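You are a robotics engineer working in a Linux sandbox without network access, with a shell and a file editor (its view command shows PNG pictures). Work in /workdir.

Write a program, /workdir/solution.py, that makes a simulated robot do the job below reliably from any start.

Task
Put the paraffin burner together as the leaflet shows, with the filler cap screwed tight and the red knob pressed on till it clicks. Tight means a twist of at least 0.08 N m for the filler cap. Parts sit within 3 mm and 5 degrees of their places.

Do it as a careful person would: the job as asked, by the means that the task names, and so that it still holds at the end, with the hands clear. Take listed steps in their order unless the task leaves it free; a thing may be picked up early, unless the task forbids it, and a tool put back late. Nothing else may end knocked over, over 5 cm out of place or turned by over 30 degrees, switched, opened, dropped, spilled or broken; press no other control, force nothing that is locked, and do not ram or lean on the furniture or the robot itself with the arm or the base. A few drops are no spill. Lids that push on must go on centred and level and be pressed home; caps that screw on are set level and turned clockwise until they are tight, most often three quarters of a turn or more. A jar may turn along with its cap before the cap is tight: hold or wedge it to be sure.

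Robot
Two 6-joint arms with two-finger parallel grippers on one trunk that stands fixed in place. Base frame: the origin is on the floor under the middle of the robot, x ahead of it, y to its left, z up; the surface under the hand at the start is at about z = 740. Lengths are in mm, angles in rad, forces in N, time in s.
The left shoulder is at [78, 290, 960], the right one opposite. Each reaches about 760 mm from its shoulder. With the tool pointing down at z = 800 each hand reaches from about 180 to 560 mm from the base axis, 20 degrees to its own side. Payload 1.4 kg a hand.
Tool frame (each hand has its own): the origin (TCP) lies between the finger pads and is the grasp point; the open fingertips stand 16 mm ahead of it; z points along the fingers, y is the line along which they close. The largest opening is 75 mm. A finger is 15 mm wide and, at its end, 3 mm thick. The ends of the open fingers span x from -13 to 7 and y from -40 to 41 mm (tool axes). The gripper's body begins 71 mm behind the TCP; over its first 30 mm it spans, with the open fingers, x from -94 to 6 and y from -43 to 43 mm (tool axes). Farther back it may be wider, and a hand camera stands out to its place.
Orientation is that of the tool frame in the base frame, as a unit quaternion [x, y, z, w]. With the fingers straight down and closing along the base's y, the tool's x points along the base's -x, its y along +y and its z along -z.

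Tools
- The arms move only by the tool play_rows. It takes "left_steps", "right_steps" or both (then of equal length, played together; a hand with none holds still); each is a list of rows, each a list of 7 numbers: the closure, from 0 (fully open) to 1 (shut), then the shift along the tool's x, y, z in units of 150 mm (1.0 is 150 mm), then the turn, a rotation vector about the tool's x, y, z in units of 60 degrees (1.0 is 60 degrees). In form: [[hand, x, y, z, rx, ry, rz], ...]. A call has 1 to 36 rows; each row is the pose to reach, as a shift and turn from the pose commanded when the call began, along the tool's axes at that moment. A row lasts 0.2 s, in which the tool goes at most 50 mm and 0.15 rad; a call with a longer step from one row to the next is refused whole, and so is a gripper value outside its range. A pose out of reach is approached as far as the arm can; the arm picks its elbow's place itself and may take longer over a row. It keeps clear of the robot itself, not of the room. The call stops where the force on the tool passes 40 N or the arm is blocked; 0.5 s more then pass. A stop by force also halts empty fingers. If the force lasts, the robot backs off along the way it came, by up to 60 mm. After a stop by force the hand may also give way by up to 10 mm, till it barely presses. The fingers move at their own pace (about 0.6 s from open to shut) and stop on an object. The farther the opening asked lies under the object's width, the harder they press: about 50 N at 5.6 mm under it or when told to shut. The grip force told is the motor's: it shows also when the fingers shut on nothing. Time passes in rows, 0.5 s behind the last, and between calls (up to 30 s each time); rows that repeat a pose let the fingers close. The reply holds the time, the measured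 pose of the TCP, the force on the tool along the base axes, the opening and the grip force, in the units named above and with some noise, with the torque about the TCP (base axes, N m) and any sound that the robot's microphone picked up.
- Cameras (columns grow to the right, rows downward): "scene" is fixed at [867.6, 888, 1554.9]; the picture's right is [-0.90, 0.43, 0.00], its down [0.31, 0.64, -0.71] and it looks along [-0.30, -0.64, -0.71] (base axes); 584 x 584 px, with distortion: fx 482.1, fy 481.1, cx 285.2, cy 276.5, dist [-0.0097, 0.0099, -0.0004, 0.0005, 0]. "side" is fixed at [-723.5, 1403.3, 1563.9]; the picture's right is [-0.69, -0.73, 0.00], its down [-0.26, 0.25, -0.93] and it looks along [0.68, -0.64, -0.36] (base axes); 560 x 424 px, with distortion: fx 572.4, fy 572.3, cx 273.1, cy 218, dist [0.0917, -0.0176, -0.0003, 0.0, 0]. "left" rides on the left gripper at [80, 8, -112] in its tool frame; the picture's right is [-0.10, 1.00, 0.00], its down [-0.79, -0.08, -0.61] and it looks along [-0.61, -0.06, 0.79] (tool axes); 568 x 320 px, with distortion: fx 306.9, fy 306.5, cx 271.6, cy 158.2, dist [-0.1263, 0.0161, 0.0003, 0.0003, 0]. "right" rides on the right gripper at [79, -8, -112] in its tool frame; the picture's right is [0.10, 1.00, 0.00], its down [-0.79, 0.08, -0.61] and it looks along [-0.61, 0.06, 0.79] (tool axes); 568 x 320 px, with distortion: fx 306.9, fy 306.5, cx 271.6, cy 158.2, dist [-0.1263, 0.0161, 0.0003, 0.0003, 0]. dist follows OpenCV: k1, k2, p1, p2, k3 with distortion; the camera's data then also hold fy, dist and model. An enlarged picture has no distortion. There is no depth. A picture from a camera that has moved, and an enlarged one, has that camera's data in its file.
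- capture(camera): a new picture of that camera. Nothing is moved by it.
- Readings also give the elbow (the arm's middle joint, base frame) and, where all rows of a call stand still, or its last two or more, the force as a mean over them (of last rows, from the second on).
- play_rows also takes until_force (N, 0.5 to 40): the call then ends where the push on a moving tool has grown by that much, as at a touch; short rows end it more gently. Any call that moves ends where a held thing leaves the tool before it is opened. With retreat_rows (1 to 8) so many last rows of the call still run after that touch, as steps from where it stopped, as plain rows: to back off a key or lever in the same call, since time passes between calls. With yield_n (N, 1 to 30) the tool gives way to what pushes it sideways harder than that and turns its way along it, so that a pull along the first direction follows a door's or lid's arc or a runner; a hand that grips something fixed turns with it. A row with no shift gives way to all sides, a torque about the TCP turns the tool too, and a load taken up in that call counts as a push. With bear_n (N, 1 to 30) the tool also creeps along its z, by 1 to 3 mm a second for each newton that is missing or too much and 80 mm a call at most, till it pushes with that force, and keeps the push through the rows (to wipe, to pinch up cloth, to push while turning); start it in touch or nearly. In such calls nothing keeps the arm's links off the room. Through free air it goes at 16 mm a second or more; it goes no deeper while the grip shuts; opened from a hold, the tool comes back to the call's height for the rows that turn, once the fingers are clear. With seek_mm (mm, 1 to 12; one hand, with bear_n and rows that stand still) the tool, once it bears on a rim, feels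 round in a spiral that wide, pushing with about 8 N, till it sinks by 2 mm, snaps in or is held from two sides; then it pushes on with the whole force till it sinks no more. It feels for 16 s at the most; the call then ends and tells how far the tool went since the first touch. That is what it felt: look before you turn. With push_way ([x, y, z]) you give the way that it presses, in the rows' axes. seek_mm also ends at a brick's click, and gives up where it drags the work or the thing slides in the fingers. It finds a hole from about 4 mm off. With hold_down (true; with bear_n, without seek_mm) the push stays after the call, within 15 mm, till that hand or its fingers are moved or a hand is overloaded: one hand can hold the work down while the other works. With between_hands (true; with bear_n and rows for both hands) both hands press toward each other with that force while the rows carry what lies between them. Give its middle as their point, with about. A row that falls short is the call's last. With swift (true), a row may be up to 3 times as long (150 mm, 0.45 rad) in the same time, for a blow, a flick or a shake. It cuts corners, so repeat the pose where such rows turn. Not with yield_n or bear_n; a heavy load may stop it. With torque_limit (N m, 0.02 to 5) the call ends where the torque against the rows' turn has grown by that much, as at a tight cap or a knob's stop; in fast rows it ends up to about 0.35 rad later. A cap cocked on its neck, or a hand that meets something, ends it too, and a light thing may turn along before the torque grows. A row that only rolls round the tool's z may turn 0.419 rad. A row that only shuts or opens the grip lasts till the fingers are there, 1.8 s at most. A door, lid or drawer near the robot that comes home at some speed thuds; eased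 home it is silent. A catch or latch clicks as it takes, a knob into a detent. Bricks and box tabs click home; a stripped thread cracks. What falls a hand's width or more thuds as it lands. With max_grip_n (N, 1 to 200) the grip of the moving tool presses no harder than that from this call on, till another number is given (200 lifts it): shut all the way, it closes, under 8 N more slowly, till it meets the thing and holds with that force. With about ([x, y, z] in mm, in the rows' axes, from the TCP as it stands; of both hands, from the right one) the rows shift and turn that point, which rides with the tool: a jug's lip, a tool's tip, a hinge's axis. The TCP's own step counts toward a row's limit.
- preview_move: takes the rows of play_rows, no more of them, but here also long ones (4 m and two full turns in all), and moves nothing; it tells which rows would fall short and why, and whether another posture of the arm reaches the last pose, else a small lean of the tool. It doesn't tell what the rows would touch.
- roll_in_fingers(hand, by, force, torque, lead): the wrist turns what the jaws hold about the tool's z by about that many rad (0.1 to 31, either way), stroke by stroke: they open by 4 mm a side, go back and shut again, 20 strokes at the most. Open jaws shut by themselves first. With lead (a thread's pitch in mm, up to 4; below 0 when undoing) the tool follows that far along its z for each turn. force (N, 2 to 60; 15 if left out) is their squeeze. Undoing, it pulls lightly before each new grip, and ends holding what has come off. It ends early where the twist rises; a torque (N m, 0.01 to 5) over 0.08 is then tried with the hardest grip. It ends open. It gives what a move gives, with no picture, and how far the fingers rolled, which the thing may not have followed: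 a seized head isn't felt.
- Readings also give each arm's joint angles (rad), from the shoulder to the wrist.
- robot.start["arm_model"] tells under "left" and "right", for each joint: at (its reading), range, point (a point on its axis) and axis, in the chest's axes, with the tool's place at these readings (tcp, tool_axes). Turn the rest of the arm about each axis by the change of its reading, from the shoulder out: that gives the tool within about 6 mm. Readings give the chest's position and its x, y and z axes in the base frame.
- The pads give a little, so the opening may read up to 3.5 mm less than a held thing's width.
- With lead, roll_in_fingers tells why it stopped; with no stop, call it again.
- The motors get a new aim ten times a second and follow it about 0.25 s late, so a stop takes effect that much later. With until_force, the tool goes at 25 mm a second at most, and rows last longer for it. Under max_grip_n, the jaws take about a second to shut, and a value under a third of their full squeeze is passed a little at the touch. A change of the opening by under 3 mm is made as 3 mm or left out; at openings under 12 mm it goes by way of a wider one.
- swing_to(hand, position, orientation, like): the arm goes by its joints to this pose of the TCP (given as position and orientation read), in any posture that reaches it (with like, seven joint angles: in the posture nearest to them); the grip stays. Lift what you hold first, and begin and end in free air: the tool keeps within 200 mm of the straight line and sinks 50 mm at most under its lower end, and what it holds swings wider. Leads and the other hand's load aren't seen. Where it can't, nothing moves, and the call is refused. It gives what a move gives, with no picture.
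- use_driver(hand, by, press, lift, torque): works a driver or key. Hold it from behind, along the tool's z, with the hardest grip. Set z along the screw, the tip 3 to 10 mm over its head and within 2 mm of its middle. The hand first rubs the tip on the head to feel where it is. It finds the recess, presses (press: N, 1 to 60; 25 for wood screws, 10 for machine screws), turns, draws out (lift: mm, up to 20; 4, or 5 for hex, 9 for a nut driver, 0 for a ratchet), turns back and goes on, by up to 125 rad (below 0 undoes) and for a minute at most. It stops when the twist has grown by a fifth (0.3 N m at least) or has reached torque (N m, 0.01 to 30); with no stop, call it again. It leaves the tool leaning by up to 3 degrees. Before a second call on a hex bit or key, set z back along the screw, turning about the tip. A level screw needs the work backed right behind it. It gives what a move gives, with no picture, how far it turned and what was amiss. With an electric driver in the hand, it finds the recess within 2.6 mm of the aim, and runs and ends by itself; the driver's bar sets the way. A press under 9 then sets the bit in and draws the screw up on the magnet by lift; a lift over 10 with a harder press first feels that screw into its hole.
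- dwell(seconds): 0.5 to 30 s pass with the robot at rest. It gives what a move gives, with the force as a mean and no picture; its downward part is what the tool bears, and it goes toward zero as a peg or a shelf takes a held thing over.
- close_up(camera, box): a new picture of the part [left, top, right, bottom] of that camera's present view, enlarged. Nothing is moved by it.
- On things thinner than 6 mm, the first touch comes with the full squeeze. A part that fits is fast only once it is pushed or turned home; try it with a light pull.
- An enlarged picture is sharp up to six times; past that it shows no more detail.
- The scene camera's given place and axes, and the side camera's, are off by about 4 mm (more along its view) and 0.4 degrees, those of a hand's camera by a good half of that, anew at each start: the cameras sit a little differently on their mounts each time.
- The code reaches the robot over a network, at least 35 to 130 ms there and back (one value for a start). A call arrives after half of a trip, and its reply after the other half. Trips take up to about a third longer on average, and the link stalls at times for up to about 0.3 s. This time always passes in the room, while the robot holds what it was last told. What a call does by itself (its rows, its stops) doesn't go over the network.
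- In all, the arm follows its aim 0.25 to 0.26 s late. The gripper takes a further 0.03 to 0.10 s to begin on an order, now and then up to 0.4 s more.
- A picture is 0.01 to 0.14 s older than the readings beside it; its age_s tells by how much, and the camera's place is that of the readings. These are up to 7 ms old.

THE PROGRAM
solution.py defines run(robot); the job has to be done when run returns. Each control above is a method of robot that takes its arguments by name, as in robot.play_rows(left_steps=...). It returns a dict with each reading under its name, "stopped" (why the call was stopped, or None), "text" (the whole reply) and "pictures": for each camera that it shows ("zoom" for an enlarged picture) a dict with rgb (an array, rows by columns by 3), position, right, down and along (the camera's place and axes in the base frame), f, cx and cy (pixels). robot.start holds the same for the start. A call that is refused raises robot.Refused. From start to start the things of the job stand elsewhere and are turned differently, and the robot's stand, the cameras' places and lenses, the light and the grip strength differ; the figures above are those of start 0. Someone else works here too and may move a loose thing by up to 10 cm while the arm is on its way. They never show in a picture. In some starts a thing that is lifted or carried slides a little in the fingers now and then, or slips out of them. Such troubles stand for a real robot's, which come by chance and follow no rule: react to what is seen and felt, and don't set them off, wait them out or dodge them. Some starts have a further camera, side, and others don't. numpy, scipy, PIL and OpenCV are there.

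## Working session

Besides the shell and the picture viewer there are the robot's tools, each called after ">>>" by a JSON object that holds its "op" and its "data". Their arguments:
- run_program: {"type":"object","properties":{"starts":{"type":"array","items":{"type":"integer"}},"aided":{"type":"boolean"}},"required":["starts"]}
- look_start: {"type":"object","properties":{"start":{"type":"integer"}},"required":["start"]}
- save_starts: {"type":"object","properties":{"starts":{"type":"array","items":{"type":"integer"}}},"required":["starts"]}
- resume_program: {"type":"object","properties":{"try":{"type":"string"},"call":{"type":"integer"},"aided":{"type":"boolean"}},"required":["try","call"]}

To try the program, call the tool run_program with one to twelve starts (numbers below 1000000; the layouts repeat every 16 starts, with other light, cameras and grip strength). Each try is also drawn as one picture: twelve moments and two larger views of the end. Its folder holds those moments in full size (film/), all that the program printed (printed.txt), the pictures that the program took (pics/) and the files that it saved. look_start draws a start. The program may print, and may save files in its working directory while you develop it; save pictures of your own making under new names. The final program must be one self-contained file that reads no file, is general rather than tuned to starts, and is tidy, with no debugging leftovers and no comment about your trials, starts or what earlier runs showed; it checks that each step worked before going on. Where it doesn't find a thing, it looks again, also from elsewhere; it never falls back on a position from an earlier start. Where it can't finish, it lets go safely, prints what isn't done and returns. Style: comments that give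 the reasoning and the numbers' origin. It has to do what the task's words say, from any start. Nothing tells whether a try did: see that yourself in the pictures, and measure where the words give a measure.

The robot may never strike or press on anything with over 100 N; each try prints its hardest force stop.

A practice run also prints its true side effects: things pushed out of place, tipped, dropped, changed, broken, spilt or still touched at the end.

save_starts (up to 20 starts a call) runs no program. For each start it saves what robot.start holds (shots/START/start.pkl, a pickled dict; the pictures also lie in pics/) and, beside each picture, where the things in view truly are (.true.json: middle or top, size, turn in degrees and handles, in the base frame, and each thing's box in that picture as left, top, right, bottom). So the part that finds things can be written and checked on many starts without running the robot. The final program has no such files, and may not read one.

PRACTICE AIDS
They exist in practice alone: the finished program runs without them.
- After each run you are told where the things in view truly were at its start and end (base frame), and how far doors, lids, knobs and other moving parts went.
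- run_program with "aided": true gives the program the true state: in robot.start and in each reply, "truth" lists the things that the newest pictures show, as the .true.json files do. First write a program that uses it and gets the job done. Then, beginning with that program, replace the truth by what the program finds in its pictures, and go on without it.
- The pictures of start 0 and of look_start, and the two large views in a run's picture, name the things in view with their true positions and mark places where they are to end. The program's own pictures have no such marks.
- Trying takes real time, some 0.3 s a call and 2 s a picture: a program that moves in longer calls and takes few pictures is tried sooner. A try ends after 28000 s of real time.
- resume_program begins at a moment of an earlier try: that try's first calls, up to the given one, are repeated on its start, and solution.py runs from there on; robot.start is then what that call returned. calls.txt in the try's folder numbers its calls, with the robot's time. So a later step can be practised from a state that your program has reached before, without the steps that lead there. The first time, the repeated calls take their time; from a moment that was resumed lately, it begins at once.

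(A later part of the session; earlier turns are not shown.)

>>> {"op": "run_program", "data": {"starts": [200,199,196,197,189,190,191,192,193,194,195,198]}}

```text
start 200: the program ran to its end; ended at 2375 s after 1013 calls; force stops 0; side effects: none; picture: runs/040_start200/film.png
truly, at the start (base frame, mm): paraffin burner tank middle [531.0, 112.0, 791.0], turned -83.0 degrees; burner wick middle [607.0, -133.0, 762.0], turned 73.0 degrees; burner collar middle [715.0, -237.0, 758.0], turned 39.0 degrees; narrow flame tube middle [611.0, -300.0, 773.0], turned 30.0 degrees; wide flame tube middle [370.0, 276.0, 780.0], turned -160.0 degrees; burner jacket middle [483.0, -71.0, 780.0], turned -108.0 degrees; flame spreader middle [257.0, -188.0, 754.0], turned 50.0 degrees; burner leg middle [473.0, -205.0, 819.0], turned -102.0 degrees; burner leg middle [462.0, -254.0, 819.0], turned -102.0 degrees; burner leg middle [452.0, -303.0, 819.0], turned -102.0 degrees; pot stand middle [548.0, 536.0, 753.0], turned 68.0 degrees; filler cap middle [367.0, 38.0, 749.0], turned 11.0 degrees; wick knob middle [377.0, 344.0, 749.0], turned 46.0 degrees; leg holder middle [462.0, -254.0, 756.0], turned -102.0 degrees
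truly, at the end (base frame, mm): paraffin burner tank middle [531.0, 113.0, 791.0], turned -84.0 degrees; burner wick middle [531.0, 113.0, 817.0], turned 116.0 degrees; burner collar middle [530.0, 113.0, 813.0], turned 69.0 degrees; narrow flame tube middle [530.0, 112.0, 868.0], turned 42.0 degrees; wide flame tube middle [531.0, 113.0, 863.0], turned -178.0 degrees; burner jacket middle [530.0, 113.0, 857.0], turned -88.0 degrees; flame spreader middle [531.0, 112.0, 905.0], turned 113.0 degrees; burner leg middle [605.0, 120.0, 864.0], turned -56.0 degrees; burner leg middle [487.0, 173.0, 865.0], turned -61.0 degrees; burner leg middle [501.0, 45.0, 864.0], turned -79.0 degrees; pot stand middle [531.0, 113.0, 933.0], turned 36.0 degrees; filler cap middle [469.0, 106.0, 806.0], turned 56.0 degrees; wick knob middle [567.0, 63.0, 811.0], turned 93.0 degrees; leg holder middle [459.0, -250.0, 756.0], turned -101.0 degrees
At the spreader: the spreader isn't where it was.
The burner is put together.

start 199: the program ran to its end; ended at 2149 s after 956 calls; force stops 0; side effects: none; picture: runs/040_start199/film.png
truly, at the start (base frame, mm): paraffin burner tank middle [571.0, 139.0, 791.0], turned -3.0 degrees; burner wick middle [667.0, -34.0, 762.0], turned 138.0 degrees; burner collar middle [573.0, -77.0, 758.0], turned 69.0 degrees; narrow flame tube middle [628.0, -198.0, 773.0], turned -48.0 degrees; wide flame tube middle [553.0, 301.0, 780.0], turned 158.0 degrees; burner jacket middle [424.0, -386.0, 780.0], turned -134.0 degrees; flame spreader middle [444.0, -78.0, 754.0], turned 30.0 degrees; burner leg middle [457.0, -176.0, 819.0], turned -112.0 degrees; burner leg middle [438.0, -222.0, 819.0], turned -112.0 degrees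; burner leg middle [420.0, -269.0, 819.0], turned -112.0 degrees; pot stand middle [482.0, 492.0, 753.0], turned -137.0 degrees; filler cap middle [406.0, 11.0, 749.0], turned -140.0 degrees; wick knob middle [442.0, 277.0, 749.0], turned -11.0 degrees; leg holder middle [438.0, -222.0, 756.0], turned -112.0 degrees
truly, at the end (base frame, mm): paraffin burner tank middle [571.0, 139.0, 791.0], turned -3.0 degrees; burner wick middle [571.0, 139.0, 817.0], turned 175.0 degrees; burner collar middle [571.0, 139.0, 813.0], turned 86.0 degrees; narrow flame tube middle [571.0, 139.0, 868.0], turned -46.0 degrees; wide flame tube middle [571.0, 139.0, 863.0], turned 141.0 degrees; burner jacket middle [571.0, 140.0, 857.0], turned -65.0 degrees; flame spreader middle [571.0, 138.0, 905.0], turned 58.0 degrees; burner leg middle [633.0, 98.0, 864.0], turned -78.0 degrees; burner leg middle [575.0, 213.0, 864.0], turned -66.0 degrees; burner leg middle [505.0, 106.0, 864.0], turned -76.0 degrees; pot stand middle [571.0, 139.0, 933.0], turned 117.0 degrees; filler cap middle [567.0, 77.0, 806.0], turned -125.0 degrees; wick knob middle [626.0, 167.0, 811.0], turned -7.0 degrees; leg holder middle [436.0, -218.0, 756.0], turned -112.0 degrees
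The burner is put together.

start 196: the program ran to its end; ended at 1885 s after 854 calls; force stops 0; side effects: none; picture: runs/040_start196/film.png
truly, at the start (base frame, mm): paraffin burner tank middle [454.0, 192.0, 791.0], turned 94.0 degrees; burner wick middle [277.0, 138.0, 762.0], turned -116.0 degrees; burner collar middle [656.0, 152.0, 758.0], turned -77.0 degrees; narrow flame tube middle [463.0, 42.0, 773.0], turned 163.0 degrees; wide flame tube middle [598.0, 242.0, 780.0], turned -106.0 degrees; burner jacket middle [646.0, -56.0, 780.0], turned -71.0 degrees; flame spreader middle [306.0, -86.0, 754.0], turned 123.0 degrees; burner leg middle [567.0, -169.0, 819.0], turned -123.0 degrees; burner leg middle [540.0, -211.0, 819.0], turned -123.0 degrees; burner leg middle [513.0, -253.0, 819.0], turned -123.0 degrees; pot stand middle [477.0, 500.0, 753.0], turned 77.0 degrees; filler cap middle [316.0, 231.0, 749.0], turned -26.0 degrees; wick knob middle [403.0, 358.0, 749.0], turned 175.0 degrees; leg holder middle [540.0, -211.0, 756.0], turned -123.0 degrees
truly, at the end (base frame, mm): paraffin burner tank middle [454.0, 192.0, 791.0], turned 94.0 degrees; burner wick middle [454.0, 193.0, 817.0], turned -94.0 degrees; burner collar middle [454.0, 193.0, 813.0], turned -123.0 degrees; narrow flame tube middle [454.0, 193.0, 868.0], turned -179.0 degrees; wide flame tube middle [454.0, 193.0, 863.0], turned -116.0 degrees; burner jacket middle [454.0, 192.0, 857.0], turned -27.0 degrees; flame spreader middle [454.0, 193.0, 905.0], turned 166.0 degrees; burner leg middle [486.0, 259.0, 864.0], turned -101.0 degrees; burner leg middle [380.0, 186.0, 864.0], turned -75.0 degrees; burner leg middle [496.0, 131.0,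 864.0], turned -84.0 degrees; pot stand middle [454.0, 192.0, 933.0], turned -25.0 degrees; filler cap middle [516.0, 197.0, 806.0], turned -9.0 degrees; wick knob middle [419.0, 243.0, 811.0], turned 127.0 degrees; leg holder middle [536.0, -209.0, 756.0], turned -121.0 degrees
The burner is put together.

start 197: the program ran to its end; ended at 2610 s after 1041 calls; force stops 0; side effects: none; picture: runs/040_start197/film.png
truly, at the start (base frame, mm): paraffin burner tank middle [574.0, 258.0, 791.0], turned 67.0 degrees; burner wick middle [628.0, 13.0, 762.0], turned 125.0 degrees; burner collar middle [692.0, -194.0, 758.0], turned -112.0 degrees; narrow flame tube middle [569.0, 106.0, 773.0], turned -179.0 degrees; wide flame tube middle [366.0, 188.0, 780.0], turned 155.0 degrees; burner jacket middle [775.0, -47.0, 780.0], turned -35.0 degrees; flame spreader middle [335.0, -56.0, 754.0], turned 119.0 degrees; burner leg middle [523.0, -213.0, 819.0], turned -102.0 degrees; burner leg middle [513.0, -262.0, 819.0], turned -102.0 degrees; burner leg middle [502.0, -310.0, 819.0], turned -102.0 degrees; pot stand middle [494.0, 598.0, 753.0], turned 154.0 degrees; filler cap middle [399.0, 395.0, 749.0], turned -62.0 degrees; wick knob middle [450.0, 41.0, 749.0], turned 72.0 degrees; leg holder middle [513.0, -262.0, 756.0], turned -102.0 degrees
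truly, at the end (base frame, mm): paraffin burner tank middle [574.0, 258.0, 791.0], turned 67.0 degrees; burner wick middle [574.0, 257.0, 817.0], turned 150.0 degrees; burner collar middle [574.0, 257.0, 813.0], turned -2.0 degrees; narrow flame tube middle [574.0, 258.0, 868.0], turned -163.0 degrees; wide flame tube middle [574.0, 257.0, 863.0], turned 171.0 degrees; burner jacket middle [574.0, 257.0, 857.0], turned 17.0 degrees; flame spreader middle [574.0, 257.0, 905.0], turned 167.0 degrees; burner leg middle [633.0, 303.0, 864.0], turned -84.0 degrees; burner leg middle [506.0, 287.0, 864.0], turned -62.0 degrees; burner leg middle [583.0, 185.0, 864.0], turned -58.0 degrees; pot stand middle [575.0, 258.0, 933.0], turned -173.0 degrees; filler cap middle [632.0, 234.0, 806.0], turned -85.0 degrees; wick knob middle [567.0, 320.0, 811.0], turned 108.0 degrees; leg holder middle [506.0, -255.0, 756.0], turned -103.0 degrees
At the jacket: the right hand can't reach [770. -64. 803.].
At the jacket: the jacket isn't where it was.
The burner is put together.

start 189: the program ran to its end; ended at 2164 s after 928 calls; force stops 0; side effects: none; picture: runs/040_start189/film.png
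truly, at the start (base frame, mm): paraffin burner tank middle [534.0, 136.0, 791.0], turned -102.0 degrees; burner wick middle [581.0, -83.0, 762.0], turned 3.0 degrees; burner collar middle [385.0, -38.0, 758.0], turned -124.0 degrees; narrow flame tube middle [363.0, -340.0, 773.0], turned -48.0 degrees; wide flame tube middle [358.0, 197.0, 780.0], turned -36.0 degrees; burner jacket middle [253.0, -167.0, 780.0], turned -174.0 degrees; flame spreader middle [644.0, -294.0, 754.0], turned 102.0 degrees; burner leg middle [467.0, -155.0, 819.0], turned -83.0 degrees; burner leg middle [473.0, -205.0, 819.0], turned -83.0 degrees; burner leg middle [479.0, -254.0, 819.0], turned -83.0 degrees; pot stand middle [631.0, 411.0, 753.0], turned 91.0 degrees; filler cap middle [346.0, 275.0, 749.0], turned -165.0 degrees; wick knob middle [462.0, 395.0, 749.0], turned -117.0 degrees; leg holder middle [473.0, -205.0, 756.0], turned -83.0 degrees
truly, at the end (base frame, mm): paraffin burner tank middle [534.0, 136.0, 791.0], turned -102.0 degrees; burner wick middle [534.0, 136.0, 817.0], turned -7.0 degrees; burner collar middle [534.0, 136.0, 813.0], turned -96.0 degrees; narrow flame tube middle [533.0, 136.0, 868.0], turned 33.0 degrees; wide flame tube middle [534.0, 135.0, 863.0], turned -35.0 degrees; burner jacket middle [535.0, 135.0, 857.0], turned -96.0 degrees; flame spreader middle [534.0, 135.0, 905.0], turned 126.0 degrees; burner leg middle [606.0, 120.0, 864.0], turned -53.0 degrees; burner leg middle [484.0, 80.0, 864.0], turned -37.0 degrees; burner leg middle [511.0, 206.0, 864.0], turned -54.0 degrees; pot stand middle [534.0, 135.0, 933.0], turned 138.0 degrees; filler cap middle [473.0, 149.0, 806.0], turned 134.0 degrees; wick knob middle [553.0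, 77.0, 811.0], turned -154.0 degrees; leg holder middle [470.0, -204.0, 756.0], turned -84.0 degrees
At the pot stand: the pot stand isn't where it was.
The burner is put together.

start 190: the program ran to its end; ended at 2149 s after 898 calls; force stops 0; side effects: none; picture: runs/040_start190/film.png
truly, at the start (base frame, mm): paraffin burner tank middle [517.0, 268.0, 791.0], turned -89.0 degrees; burner wick middle [534.0, 73.0, 762.0], turned -175.0 degrees; burner collar middle [258.0, -88.0, 758.0], turned -158.0 degrees; narrow flame tube middle [399.0, 135.0, 773.0], turned 34.0 degrees; wide flame tube middle [314.0, 222.0, 780.0], turned 87.0 degrees; burner jacket middle [718.0, -75.0, 780.0], turned 179.0 degrees; flame spreader middle [410.0, -250.0, 754.0], turned -40.0 degrees; burner leg middle [487.0, -148.0, 819.0], turned -84.0 degrees; burner leg middle [492.0, -197.0, 819.0], turned -84.0 degrees; burner leg middle [498.0, -247.0, 819.0], turned -84.0 degrees; pot stand middle [597.0, 584.0, 753.0], turned -142.0 degrees; filler cap middle [378.0, 421.0, 749.0], turned 31.0 degrees; wick knob middle [283.0, 290.0, 749.0], turned -66.0 degrees; leg holder middle [492.0, -197.0, 756.0], turned -84.0 degrees
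truly, at the end (base frame, mm): paraffin burner tank middle [517.0, 268.0, 791.0], turned -89.0 degrees; burner wick middle [516.0, 267.0, 817.0], turned -150.0 degrees; burner collar middle [516.0, 268.0, 813.0], turned -80.0 degrees; narrow flame tube middle [517.0, 267.0, 868.0], turned 55.0 degrees; wide flame tube middle [517.0, 268.0, 863.0], turned 117.0 degrees; burner jacket middle [517.0, 268.0, 857.0], turned -121.0 degrees; flame spreader middle [518.0, 268.0, 905.0], turned 12.0 degrees; burner leg middle [590.0, 269.0, 864.0], turned -42.0 degrees; burner leg middle [481.0, 203.0, 864.0], turned -48.0 degrees; burner leg middle [478.0, 331.0, 864.0], turned -29.0 degrees; pot stand middle [517.0, 268.0, 933.0], turned 151.0 degrees; filler cap middle [455.0, 266.0, 806.0], turned 7.0 degrees; wick knob middle [549.0, 214.0, 811.0], turned -14.0 degrees; leg holder middle [489.0, -189.0, 756.0], turned -84.0 degrees
The burner is put together.

start 191: the program ran to its end; ended at 2198 s after 941 calls; force stops 0; side effects: none; picture: runs/040_start191/film.png
truly, at the start (base frame, mm): paraffin burner tank middle [539.0, 186.0, 791.0], turned -168.0 degrees; burner wick middle [516.0, 15.0, 762.0], turned 16.0 degrees; burner collar middle [303.0, -224.0, 758.0], turned -87.0 degrees; narrow flame tube middle [691.0, -217.0, 773.0], turned -150.0 degrees; wide flame tube middle [520.0, 413.0, 780.0], turned -37.0 degrees; burner jacket middle [710.0, -22.0, 780.0], turned 32.0 degrees; flame spreader middle [347.0, -143.0, 754.0], turned -154.0 degrees; burner leg middle [523.0, -175.0, 819.0], turned -99.0 degrees; burner leg middle [515.0, -224.0, 819.0], turned -99.0 degrees; burner leg middle [507.0, -274.0, 819.0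], turned -99.0 degrees; pot stand middle [390.0, 601.0, 753.0], turned -128.0 degrees; filler cap middle [406.0, 388.0, 749.0], turned -21.0 degrees; wick knob middle [291.0, 277.0, 749.0], turned 139.0 degrees; leg holder middle [515.0, -224.0, 756.0], turned -99.0 degrees
truly, at the end (base frame, mm): paraffin burner tank middle [539.0, 187.0, 791.0], turned -169.0 degrees; burner wick middle [539.0, 187.0, 817.0], turned 32.0 degrees; burner collar middle [539.0, 186.0, 813.0], turned -37.0 degrees; narrow flame tube middle [539.0, 187.0, 868.0], turned -144.0 degrees; wide flame tube middle [540.0, 186.0, 863.0], turned -63.0 degrees; burner jacket middle [539.0, 186.0, 857.0], turned 54.0 degrees; flame spreader middle [539.0, 187.0, 905.0], turned -110.0 degrees; burner leg middle [595.0, 236.0, 864.0], turned -91.0 degrees; burner leg middle [469.0, 211.0, 864.0], turned -53.0 degrees; burner leg middle [553.0, 114.0, 864.0], turned -63.0 degrees; pot stand middle [539.0, 187.0, 933.0], turned -170.0 degrees; filler cap middle [527.0, 248.0, 806.0], turned -42.0 degrees; wick knob middle [492.0, 146.0, 811.0], turned 154.0 degrees; leg holder middle [511.0, -223.0, 756.0], turned -100.0 degrees
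The burner is put together.

start 192: the program ran to its end; ended at 2177 s after 930 calls; force stops 0; side effects: none; picture: runs/040_start192/film.png
truly, at the start (base frame, mm): paraffin burner tank middle [503.0, 240.0, 791.0], turned -175.0 degrees; burner wick middle [573.0, 100.0, 762.0], turned 11.0 degrees; burner collar middle [400.0, -119.0, 758.0], turned 132.0 degrees; narrow flame tube middle [581.0, -155.0, 773.0], turned 54.0 degrees; wide flame tube middle [327.0, 272.0, 780.0], turned 156.0 degrees; burner jacket middle [669.0, -188.0, 780.0], turned 52.0 degrees; flame spreader middle [482.0, -100.0, 754.0], turned 180.0 degrees; burner leg middle [346.0, -232.0, 819.0], turned -83.0 degrees; burner leg middle [352.0, -282.0, 819.0], turned -83.0 degrees; burner leg middle [358.0, -331.0, 819.0], turned -83.0 degrees; pot stand middle [608.0, 523.0, 753.0], turned 64.0 degrees; filler cap middle [439.0, 0.0, 749.0], turned -118.0 degrees; wick knob middle [341.0, 196.0, 749.0], turned -36.0 degrees; leg holder middle [352.0, -282.0, 756.0], turned -83.0 degrees
truly, at the end (base frame, mm): paraffin burner tank middle [501.0, 241.0, 791.0], turned -175.0 degrees; burner wick middle [501.0, 242.0, 817.0], turned 27.0 degrees; burner collar middle [500.0, 242.0, 813.0], turned -168.0 degrees; narrow flame tube middle [501.0, 241.0, 868.0], turned 90.0 degrees; wide flame tube middle [500.0, 242.0, 863.0], turned 159.0 degrees; burner jacket middle [501.0, 243.0, 857.0], turned 107.0 degrees; flame spreader middle [501.0, 241.0, 905.0], turned -144.0 degrees; burner leg middle [562.0, 284.0, 864.0], turned -8.0 degrees; burner leg middle [508.0, 168.0, 864.0], turned -20.0 degrees; burner leg middle [434.0, 272.0, 864.0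], turned -21.0 degrees; pot stand middle [502.0, 241.0, 933.0], turned 65.0 degrees; filler cap middle [495.0, 303.0, 806.0], turned -79.0 degrees; wick knob middle [451.0, 205.0, 811.0], turned -60.0 degrees; leg holder middle [351.0, -274.0, 756.0], turned -83.0 degrees
At the knob: the wide tube isn't where it was.
The burner is put together.

start 193: the program ran to its end; ended at 2212 s after 941 calls; force stops 0; side effects: none; picture: runs/040_start193/film.png
truly, at the start (base frame, mm): paraffin burner tank middle [436.0, 219.0, 791.0], turned -52.0 degrees; burner wick middle [482.0, -118.0, 762.0], turned 156.0 degrees; burner collar middle [329.0, -26.0, 758.0], turned 84.0 degrees; narrow flame tube middle [392.0, -211.0, 773.0], turned -111.0 degrees; wide flame tube middle [627.0, 216.0, 780.0], turned 158.0 degrees; burner jacket middle [629.0, -431.0, 780.0], turned -62.0 degrees; flame spreader middle [756.0, -305.0, 754.0], turned -106.0 degrees; burner leg middle [442.0, -326.0, 819.0], turned -61.0 degrees; burner leg middle [466.0, -370.0, 819.0], turned -61.0 degrees; burner leg middle [491.0, -414.0, 819.0], turned -61.0 degrees; pot stand middle [653.0, 494.0, 753.0], turned 143.0 degrees; filler cap middle [430.0, -1.0, 749.0], turned 88.0 degrees; wick knob middle [528.0, -56.0, 749.0], turned -115.0 degrees; leg holder middle [466.0, -370.0, 756.0], turned -61.0 degrees
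truly, at the end (base frame, mm): paraffin burner tank middle [436.0, 219.0, 791.0], turned -52.0 degrees; burner wick middle [436.0, 219.0, 817.0], turned -174.0 degrees; burner collar middle [436.0, 220.0, 813.0], turned 122.0 degrees; narrow flame tube middle [437.0, 219.0, 868.0], turned -66.0 degrees; wide flame tube middle [436.0, 219.0, 863.0], turned -172.0 degrees; burner jacket middle [437.0, 220.0, 857.0], turned 35.0 degrees; flame spreader middle [437.0, 219.0, 905.0], turned -50.0 degrees; burner leg middle [495.0, 265.0, 864.0], turned 46.0 degrees; burner leg middle [447.0, 146.0, 864.0], turned -2.0 degrees; burner leg middle [368.0, 247.0, 864.0], turned 15.0 degrees; pot stand middle [437.0, 220.0, 933.0], turned -172.0 degrees; filler cap middle [387.0, 181.0, 806.0], turned 93.0 degrees; wick knob middle [494.0, 196.0, 811.0], turned -91.0 degrees; leg holder middle [463.0, -369.0, 756.0], turned -61.0 degrees
The burner is put together.

start 194: the program ran to its end; ended at 2308 s after 962 calls; force stops 0; side effects: none; picture: runs/040_start194/film.png
truly, at the start (base frame, mm): paraffin burner tank middle [503.0, 260.0, 791.0], turned -82.0 degrees; burner wick middle [517.0, -58.0, 762.0], turned 91.0 degrees; burner collar middle [280.0, -26.0, 758.0], turned 19.0 degrees; narrow flame tube middle [621.0, -186.0, 773.0], turned -85.0 degrees; wide flame tube middle [318.0, 357.0, 780.0], turned -165.0 degrees; burner jacket middle [269.0, 243.0, 780.0], turned -6.0 degrees; flame spreader middle [335.0, 138.0, 754.0], turned -174.0 degrees; burner leg middle [454.0, -82.0, 819.0], turned -90.0 degrees; burner leg middle [454.0, -132.0, 819.0], turned -90.0 degrees; burner leg middle [454.0, -182.0, 819.0], turned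 -90.0 degrees; pot stand middle [405.0, 540.0, 753.0], turned 174.0 degrees; filler cap middle [521.0, 52.0, 749.0], turned -94.0 degrees; wick knob middle [341.0, 233.0, 749.0], turned -79.0 degrees; leg holder middle [454.0, -132.0, 756.0], turned -90.0 degrees
truly, at the end (base frame, mm): paraffin burner tank middle [503.0, 260.0, 791.0], turned -82.0 degrees; burner wick middle [503.0, 260.0, 817.0], turned -175.0 degrees; burner collar middle [503.0, 260.0, 813.0], turned 72.0 degrees; narrow flame tube middle [503.0, 261.0, 868.0], turned 0.0 degrees; wide flame tube middle [504.0, 260.0, 863.0], turned 179.0 degrees; burner jacket middle [503.0, 260.0, 857.0], turned 34.0 degrees; flame spreader middle [503.0, 261.0, 905.0], turned -150.0 degrees; burner leg middle [577.0, 271.0, 864.0], turned -50.0 degrees; burner leg middle [476.0, 191.0, 864.0], turned -58.0 degrees; burner leg middle [457.0, 318.0, 864.0], turned -36.0 degrees; pot stand middle [503.0, 261.0, 933.0], turned 158.0 degrees; filler cap middle [442.0, 252.0, 806.0], turned -73.0 degrees; wick knob middle [541.0, 211.0, 811.0], turned -76.0 degrees; leg holder middle [454.0, -131.0, 756.0], turned -90.0 degrees
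The burner is put together.

start 195: the program ran to its end; ended at 2633 s after 1026 calls; force stops 0; side effects: none; picture: runs/040_start195/film.png
truly, at the start (base frame, mm): paraffin burner tank middle [303.0, 526.0, 791.0], turned 34.0 degrees; burner wick middle [594.0, 398.0, 762.0], turned 129.0 degrees; burner collar middle [196.0, 275.0, 758.0], turned -118.0 degrees; narrow flame tube middle [752.0, 389.0, 773.0], turned 50.0 degrees; wide flame tube middle [7.0, 533.0, 780.0], turned -4.0 degrees; burner jacket middle [477.0, 395.0, 780.0], turned 11.0 degrees; flame spreader middle [395.0, 37.0, 754.0], turned -87.0 degrees; burner leg middle [549.0, 200.0, 819.0], turned -51.0 degrees; burner leg middle [581.0, 162.0, 819.0], turned -51.0 degrees; burner leg middle [613.0, 123.0, 819.0], turned -51.0 degrees; pot stand middle [102.0, 791.0, 753.0], turned 10.0 degrees; filler cap middle [87.0, 459.0, 749.0], turned -98.0 degrees; wick knob middle [243.0, 380.0, 749.0], turned 20.0 degrees; leg holder middle [581.0, 162.0, 756.0], turned -51.0 degrees
truly, at the end (base frame, mm): paraffin burner tank middle [305.0, 527.0, 791.0], turned 33.0 degrees; burner wick middle [305.0, 527.0, 817.0], turned 148.0 degrees; burner collar middle [304.0, 526.0, 813.0], turned -137.0 degrees; narrow flame tube middle [304.0, 527.0, 868.0], turned 56.0 degrees; wide flame tube middle [304.0, 526.0, 863.0], turned -53.0 degrees; burner jacket middle [305.0, 527.0, 857.0], turned 41.0 degrees; flame spreader middle [305.0, 527.0, 905.0], turned -4.0 degrees; burner leg middle [378.0, 530.0, 864.0], turned 14.0 degrees; burner leg middle [264.0, 589.0, 864.0], turned 21.0 degrees; burner leg middle [271.0, 460.0, 864.0], turned -10.0 degrees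; pot stand middle [305.0, 527.0, 933.0], turned -87.0 degrees; filler cap middle [338.0, 475.0, 806.0], turned -137.0 degrees; wick knob middle [333.0, 582.0, 811.0], turned 28.0 degrees; burner leaflet middle [540.0, 669.0, 873.0], turned -41.0 degrees
At the leg: the leg won't go into its place.
At the leg: the leg won't go into its place.
The burner is put together.

start 198: the program ran to its end; ended at 2005 s after 896 calls; force stops 0; side effects: none; picture: runs/040_start198/film.png
truly, at the start (base frame, mm): paraffin burner tank middle [570.0, 270.0, 791.0], turned -90.0 degrees; burner wick middle [541.0, 95.0, 762.0], turned 83.0 degrees; burner collar middle [372.0, 53.0, 758.0], turned 122.0 degrees; narrow flame tube middle [503.0, -161.0, 773.0], turned 116.0 degrees; wide flame tube middle [404.0, 325.0, 780.0], turned 32.0 degrees; burner jacket middle [399.0, 166.0, 780.0], turned -163.0 degrees; flame spreader middle [483.0, -87.0, 754.0], turned -118.0 degrees; burner leg middle [607.0, -72.0, 819.0], turned -70.0 degrees; burner leg middle [624.0, -119.0, 819.0], turned -70.0 degrees; burner leg middle [642.0, -166.0, 819.0], turned -70.0 degrees; pot stand middle [526.0, 622.0, 753.0], turned 30.0 degrees; filler cap middle [341.0, 451.0, 749.0], turned 144.0 degrees; wick knob middle [539.0, 428.0, 749.0], turned 114.0 degrees; leg holder middle [624.0, -119.0, 756.0], turned -70.0 degrees
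truly, at the end (base frame, mm): paraffin burner tank middle [570.0, 270.0, 791.0], turned -91.0 degrees; burner wick middle [570.0, 270.0, 817.0], turned 81.0 degrees; burner collar middle [570.0, 271.0, 813.0], turned 171.0 degrees; narrow flame tube middle [570.0, 270.0, 868.0], turned 161.0 degrees; wide flame tube middle [570.0, 271.0, 863.0], turned 25.0 degrees; burner jacket middle [570.0, 271.0, 857.0], turned -145.0 degrees; flame spreader middle [570.0, 271.0, 905.0], turned -79.0 degrees; burner leg middle [643.0, 269.0, 864.0], turned -38.0 degrees; burner leg middle [531.0, 207.0, 864.0], turned -39.0 degrees; burner leg middle [534.0, 335.0, 864.0], turned 6.0 degrees; pot stand middle [570.0, 270.0, 933.0], turned 29.0 degrees; filler cap middle [508.0, 271.0, 806.0], turned 109.0 degrees; wick knob middle [600.0, 216.0, 811.0], turned 89.0 degrees
The burner is put together.
```

```bash
cd /workdir && python3 - <<'E'
import cv2,glob,numpy as np
num=lambda f:int(f.split('/')[-1].split('_')[0])
ims=[]
for s in range(189,201):
    fs=sorted(glob.glob('runs/040_start%d/pics/*.png'%s),key=num)
    im=cv2.resize(cv2.imread(fs[-1]),(384,216),interpolation=cv2.INTER_AREA)[::-1,::-1].copy()
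    im=(255*(im/255.)**.7).astype(np.uint8); cv2.putText(im,str(s),(3,16),0,.6,(0,0,255),2); ims.append(im)
cv2.imwrite('v/a.png',np.vstack([np.hstack(ims[i:i+4]) for i in (0,4,8)]))
E
cmp solution.py final_v3.py && echo same; grep -n -E "open\(|DBG|say\(|note\(|truth|start [0-9]|trial|TODO" solution.py; head -40 solution.py
```

```text
same
1791:        error takes the readings to the truth; most gives the hardest push (N) at each height. The arm gives 4 to 12 mm
"""Puts the paraffin burner together in the leaflet's order.

Everything is measured with the two hand cameras, by fitting edge models of the things to enlarged pictures:
1. Each hand sees the tank from several sides, which calibrates its joints and its camera.
2. The table is searched for the parts; each find is confirmed from close by.
3. One hand takes a part and brings it over its seat while the other watches from the side. Both see the part against the
   tank, so the errors of the readings drop out. The part is lowered by feel and pressed or screwed home.
4. Each part is measured on its seat before the next is begun. What is moved or lost is sought again, and stood up if need be.
Lengths are in mm and angles in rad, unless told otherwise; poses are 4 x 4 matrices in the base frame.
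"""
import copy
import functools
import itertools

import cv2
import numpy as np
from scipy.sparse.csgraph import dijkstra
from scipy.spatial import ConvexHull
from scipy.spatial.distance import cdist
from scipy.spatial.transform import Rotation

TABLE = 740.0         # as the task gives it; the calibration refines it
UP = np.array([0.0, 0.0, 1.0])
AHEAD = (350, 150)    # about the middle of the worktop, which reaches farther to the left


class Trouble(Exception):
    """A step didn't work out; the text says why. A part is given up when the weights of its troubles pass 10."""
    weight = 1


class DeadEnd(Trouble):
    """Trying again is not likely to help."""
    weight = 4


# ---------------------------------------------------------------- geometry

def unit(v):
    v = np.asarray(v, float)
```

View /workdir/v/a.png

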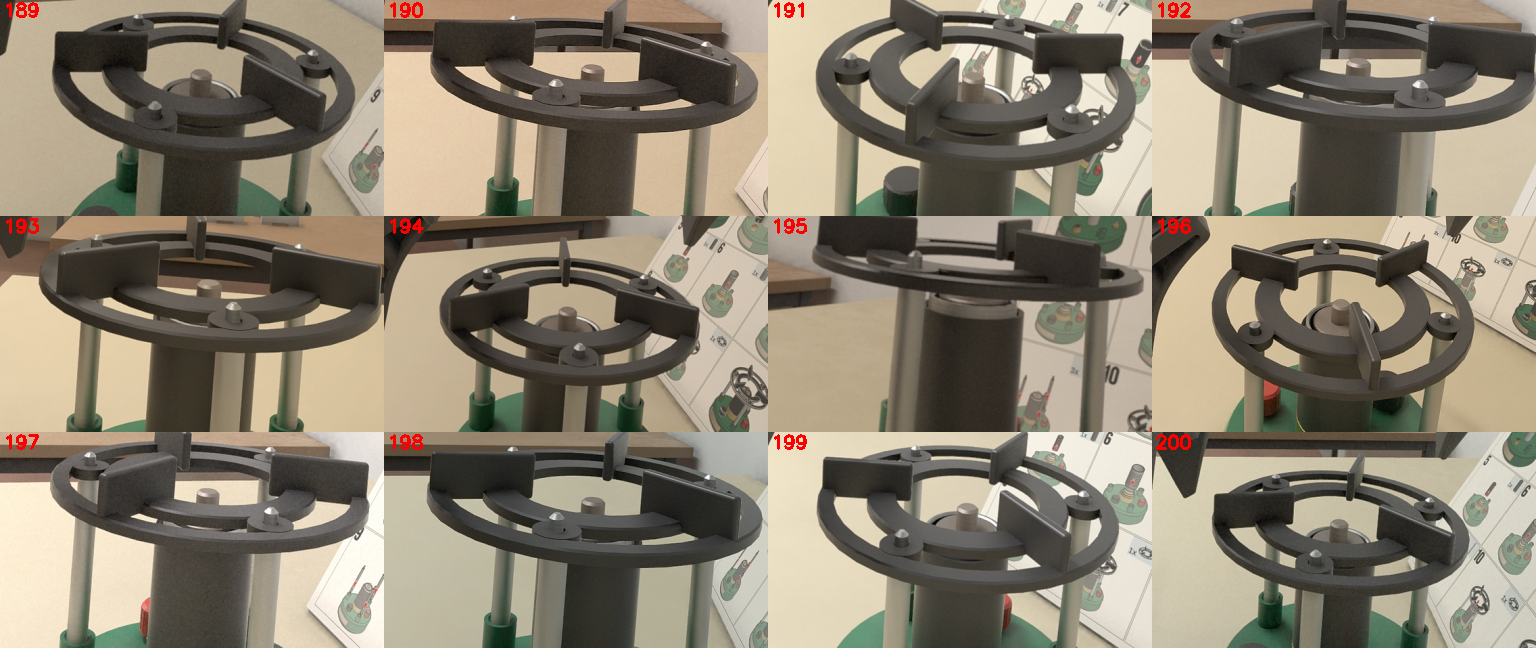

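View /workdir/runs/040_start195/film.png

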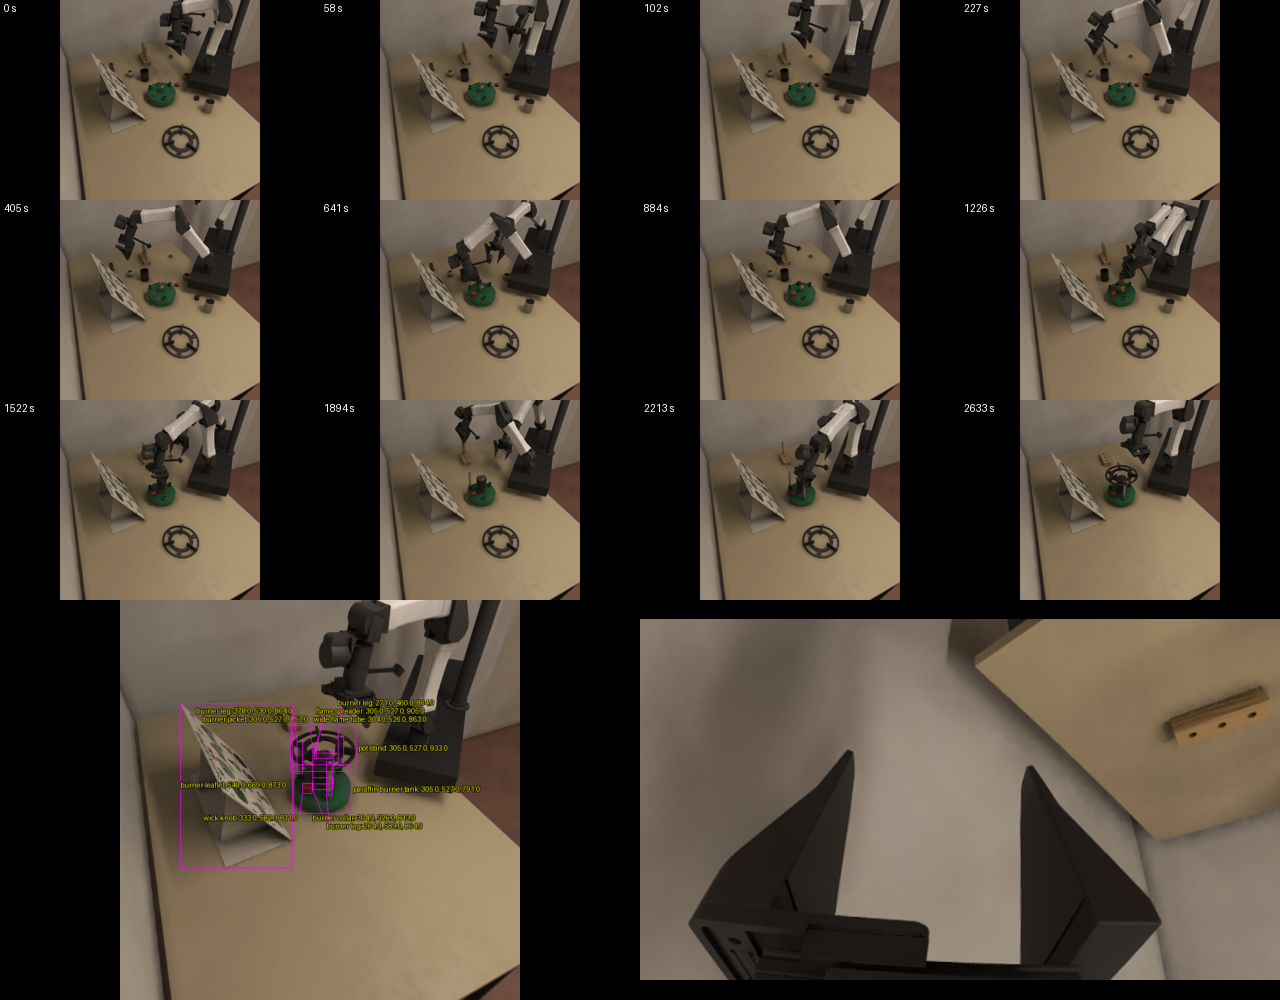

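```bash
cd /workdir && python3 - <<'E'
import cv2,glob,numpy as np
rows=[]
for s,ks in ((197,range(5,11)),(192,range(2,8)),(200,range(5,11)),(189,range(6,12))):
    fs=sorted(glob.glob('runs/040_start%d/film/*.png'%s)); r=[]
    for k in ks:
        im=cv2.imread(fs[k]); c=np.flatnonzero(im.max((0,2))>0); im=im[:,c[0]:c[-1]+1]
        im=cv2.resize(im,(320,320),interpolation=cv2.INTER_AREA); im=(255*(im/255.)**.7).astype(np.uint8)
        cv2.putText(im,'%d %s'%(s,fs[k].split('_')[-1][:-4]),(3,16),0,.55,(0,0,255),2); r.append(im)
    rows.append(np.hstack(r))
cv2.imwrite('v/a.png',np.vstack(rows))
E
```

```text
(no output)
```

View /workdir/v/a.png

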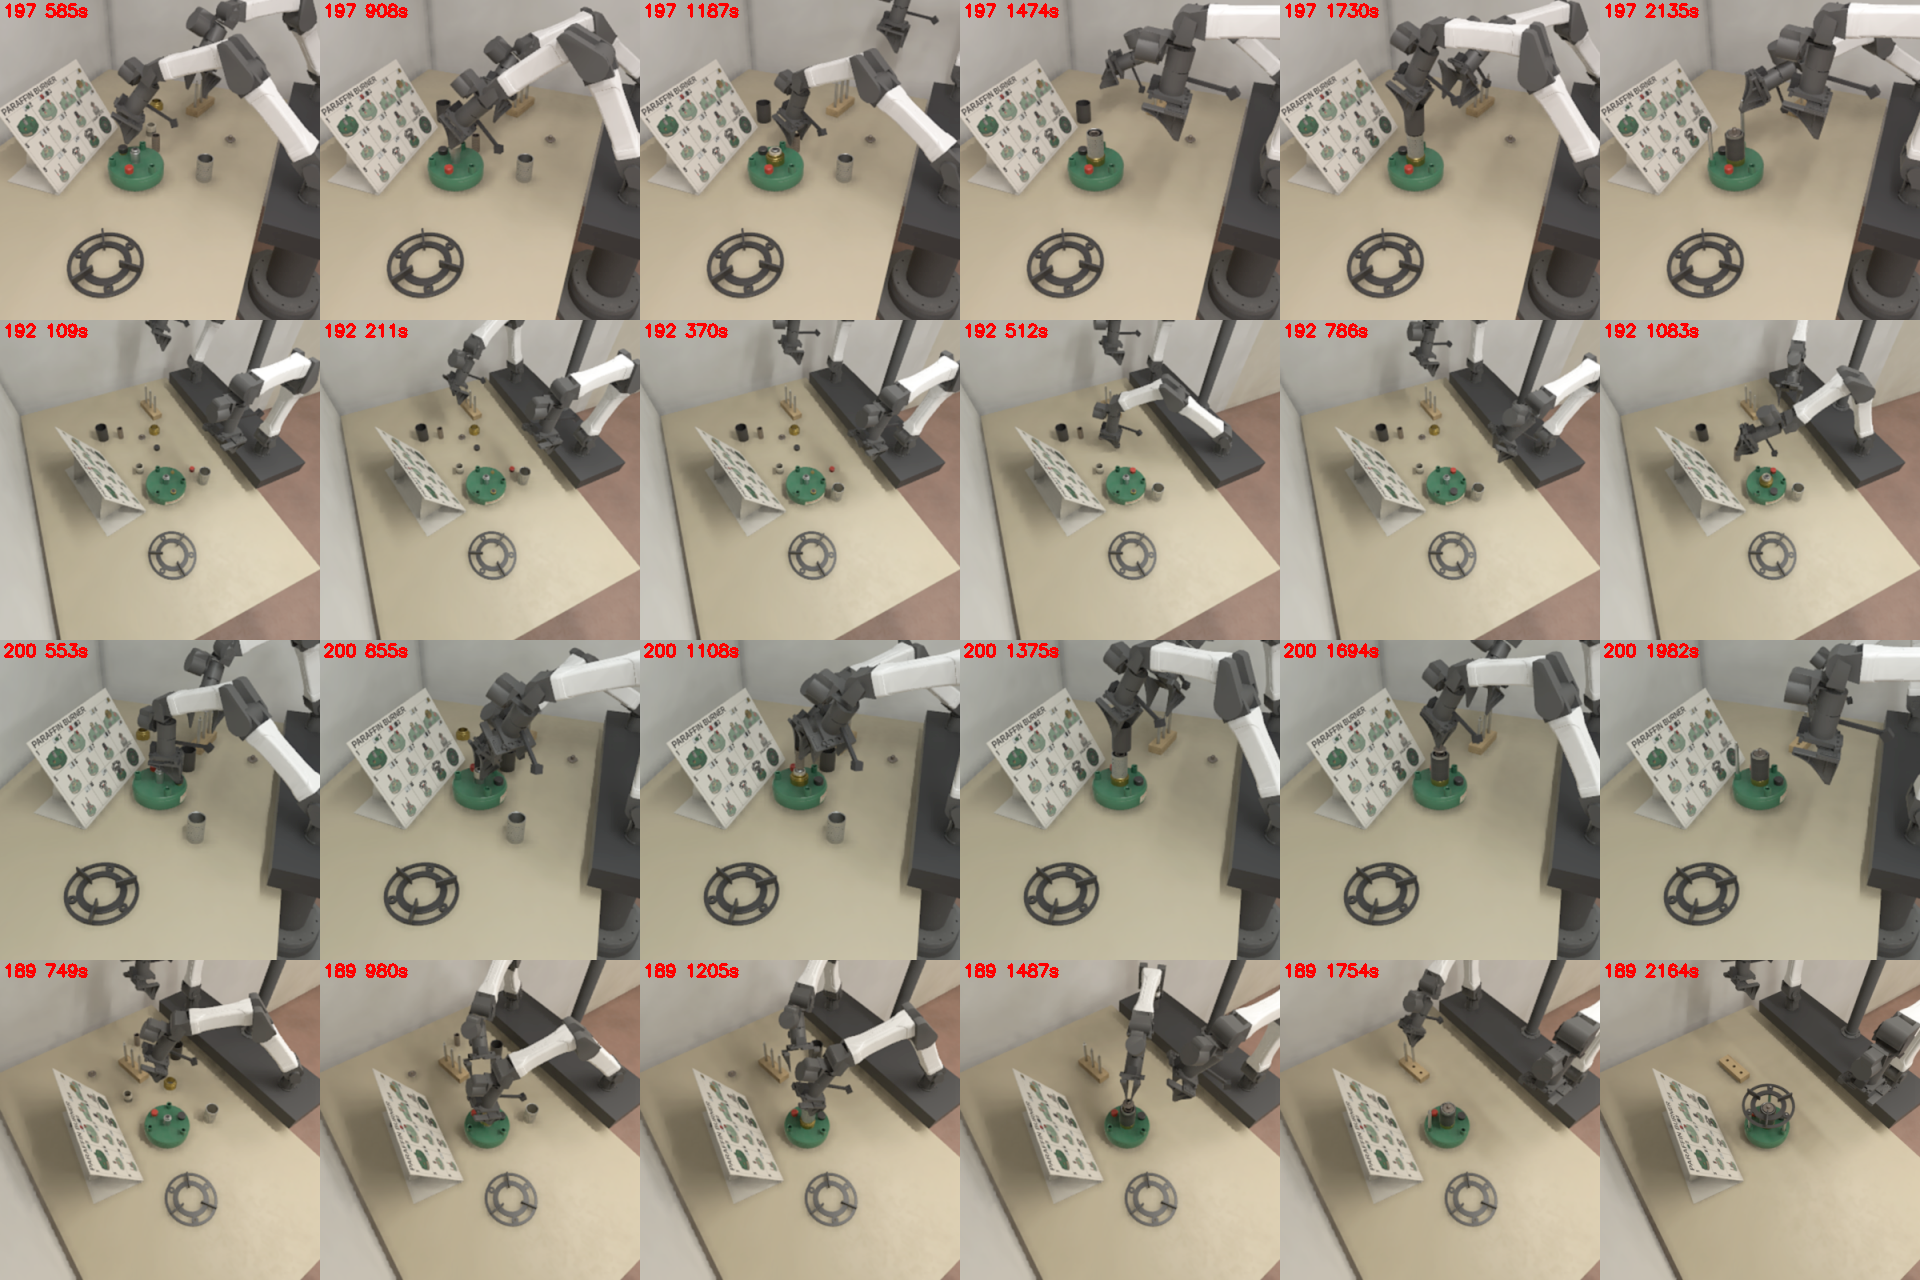

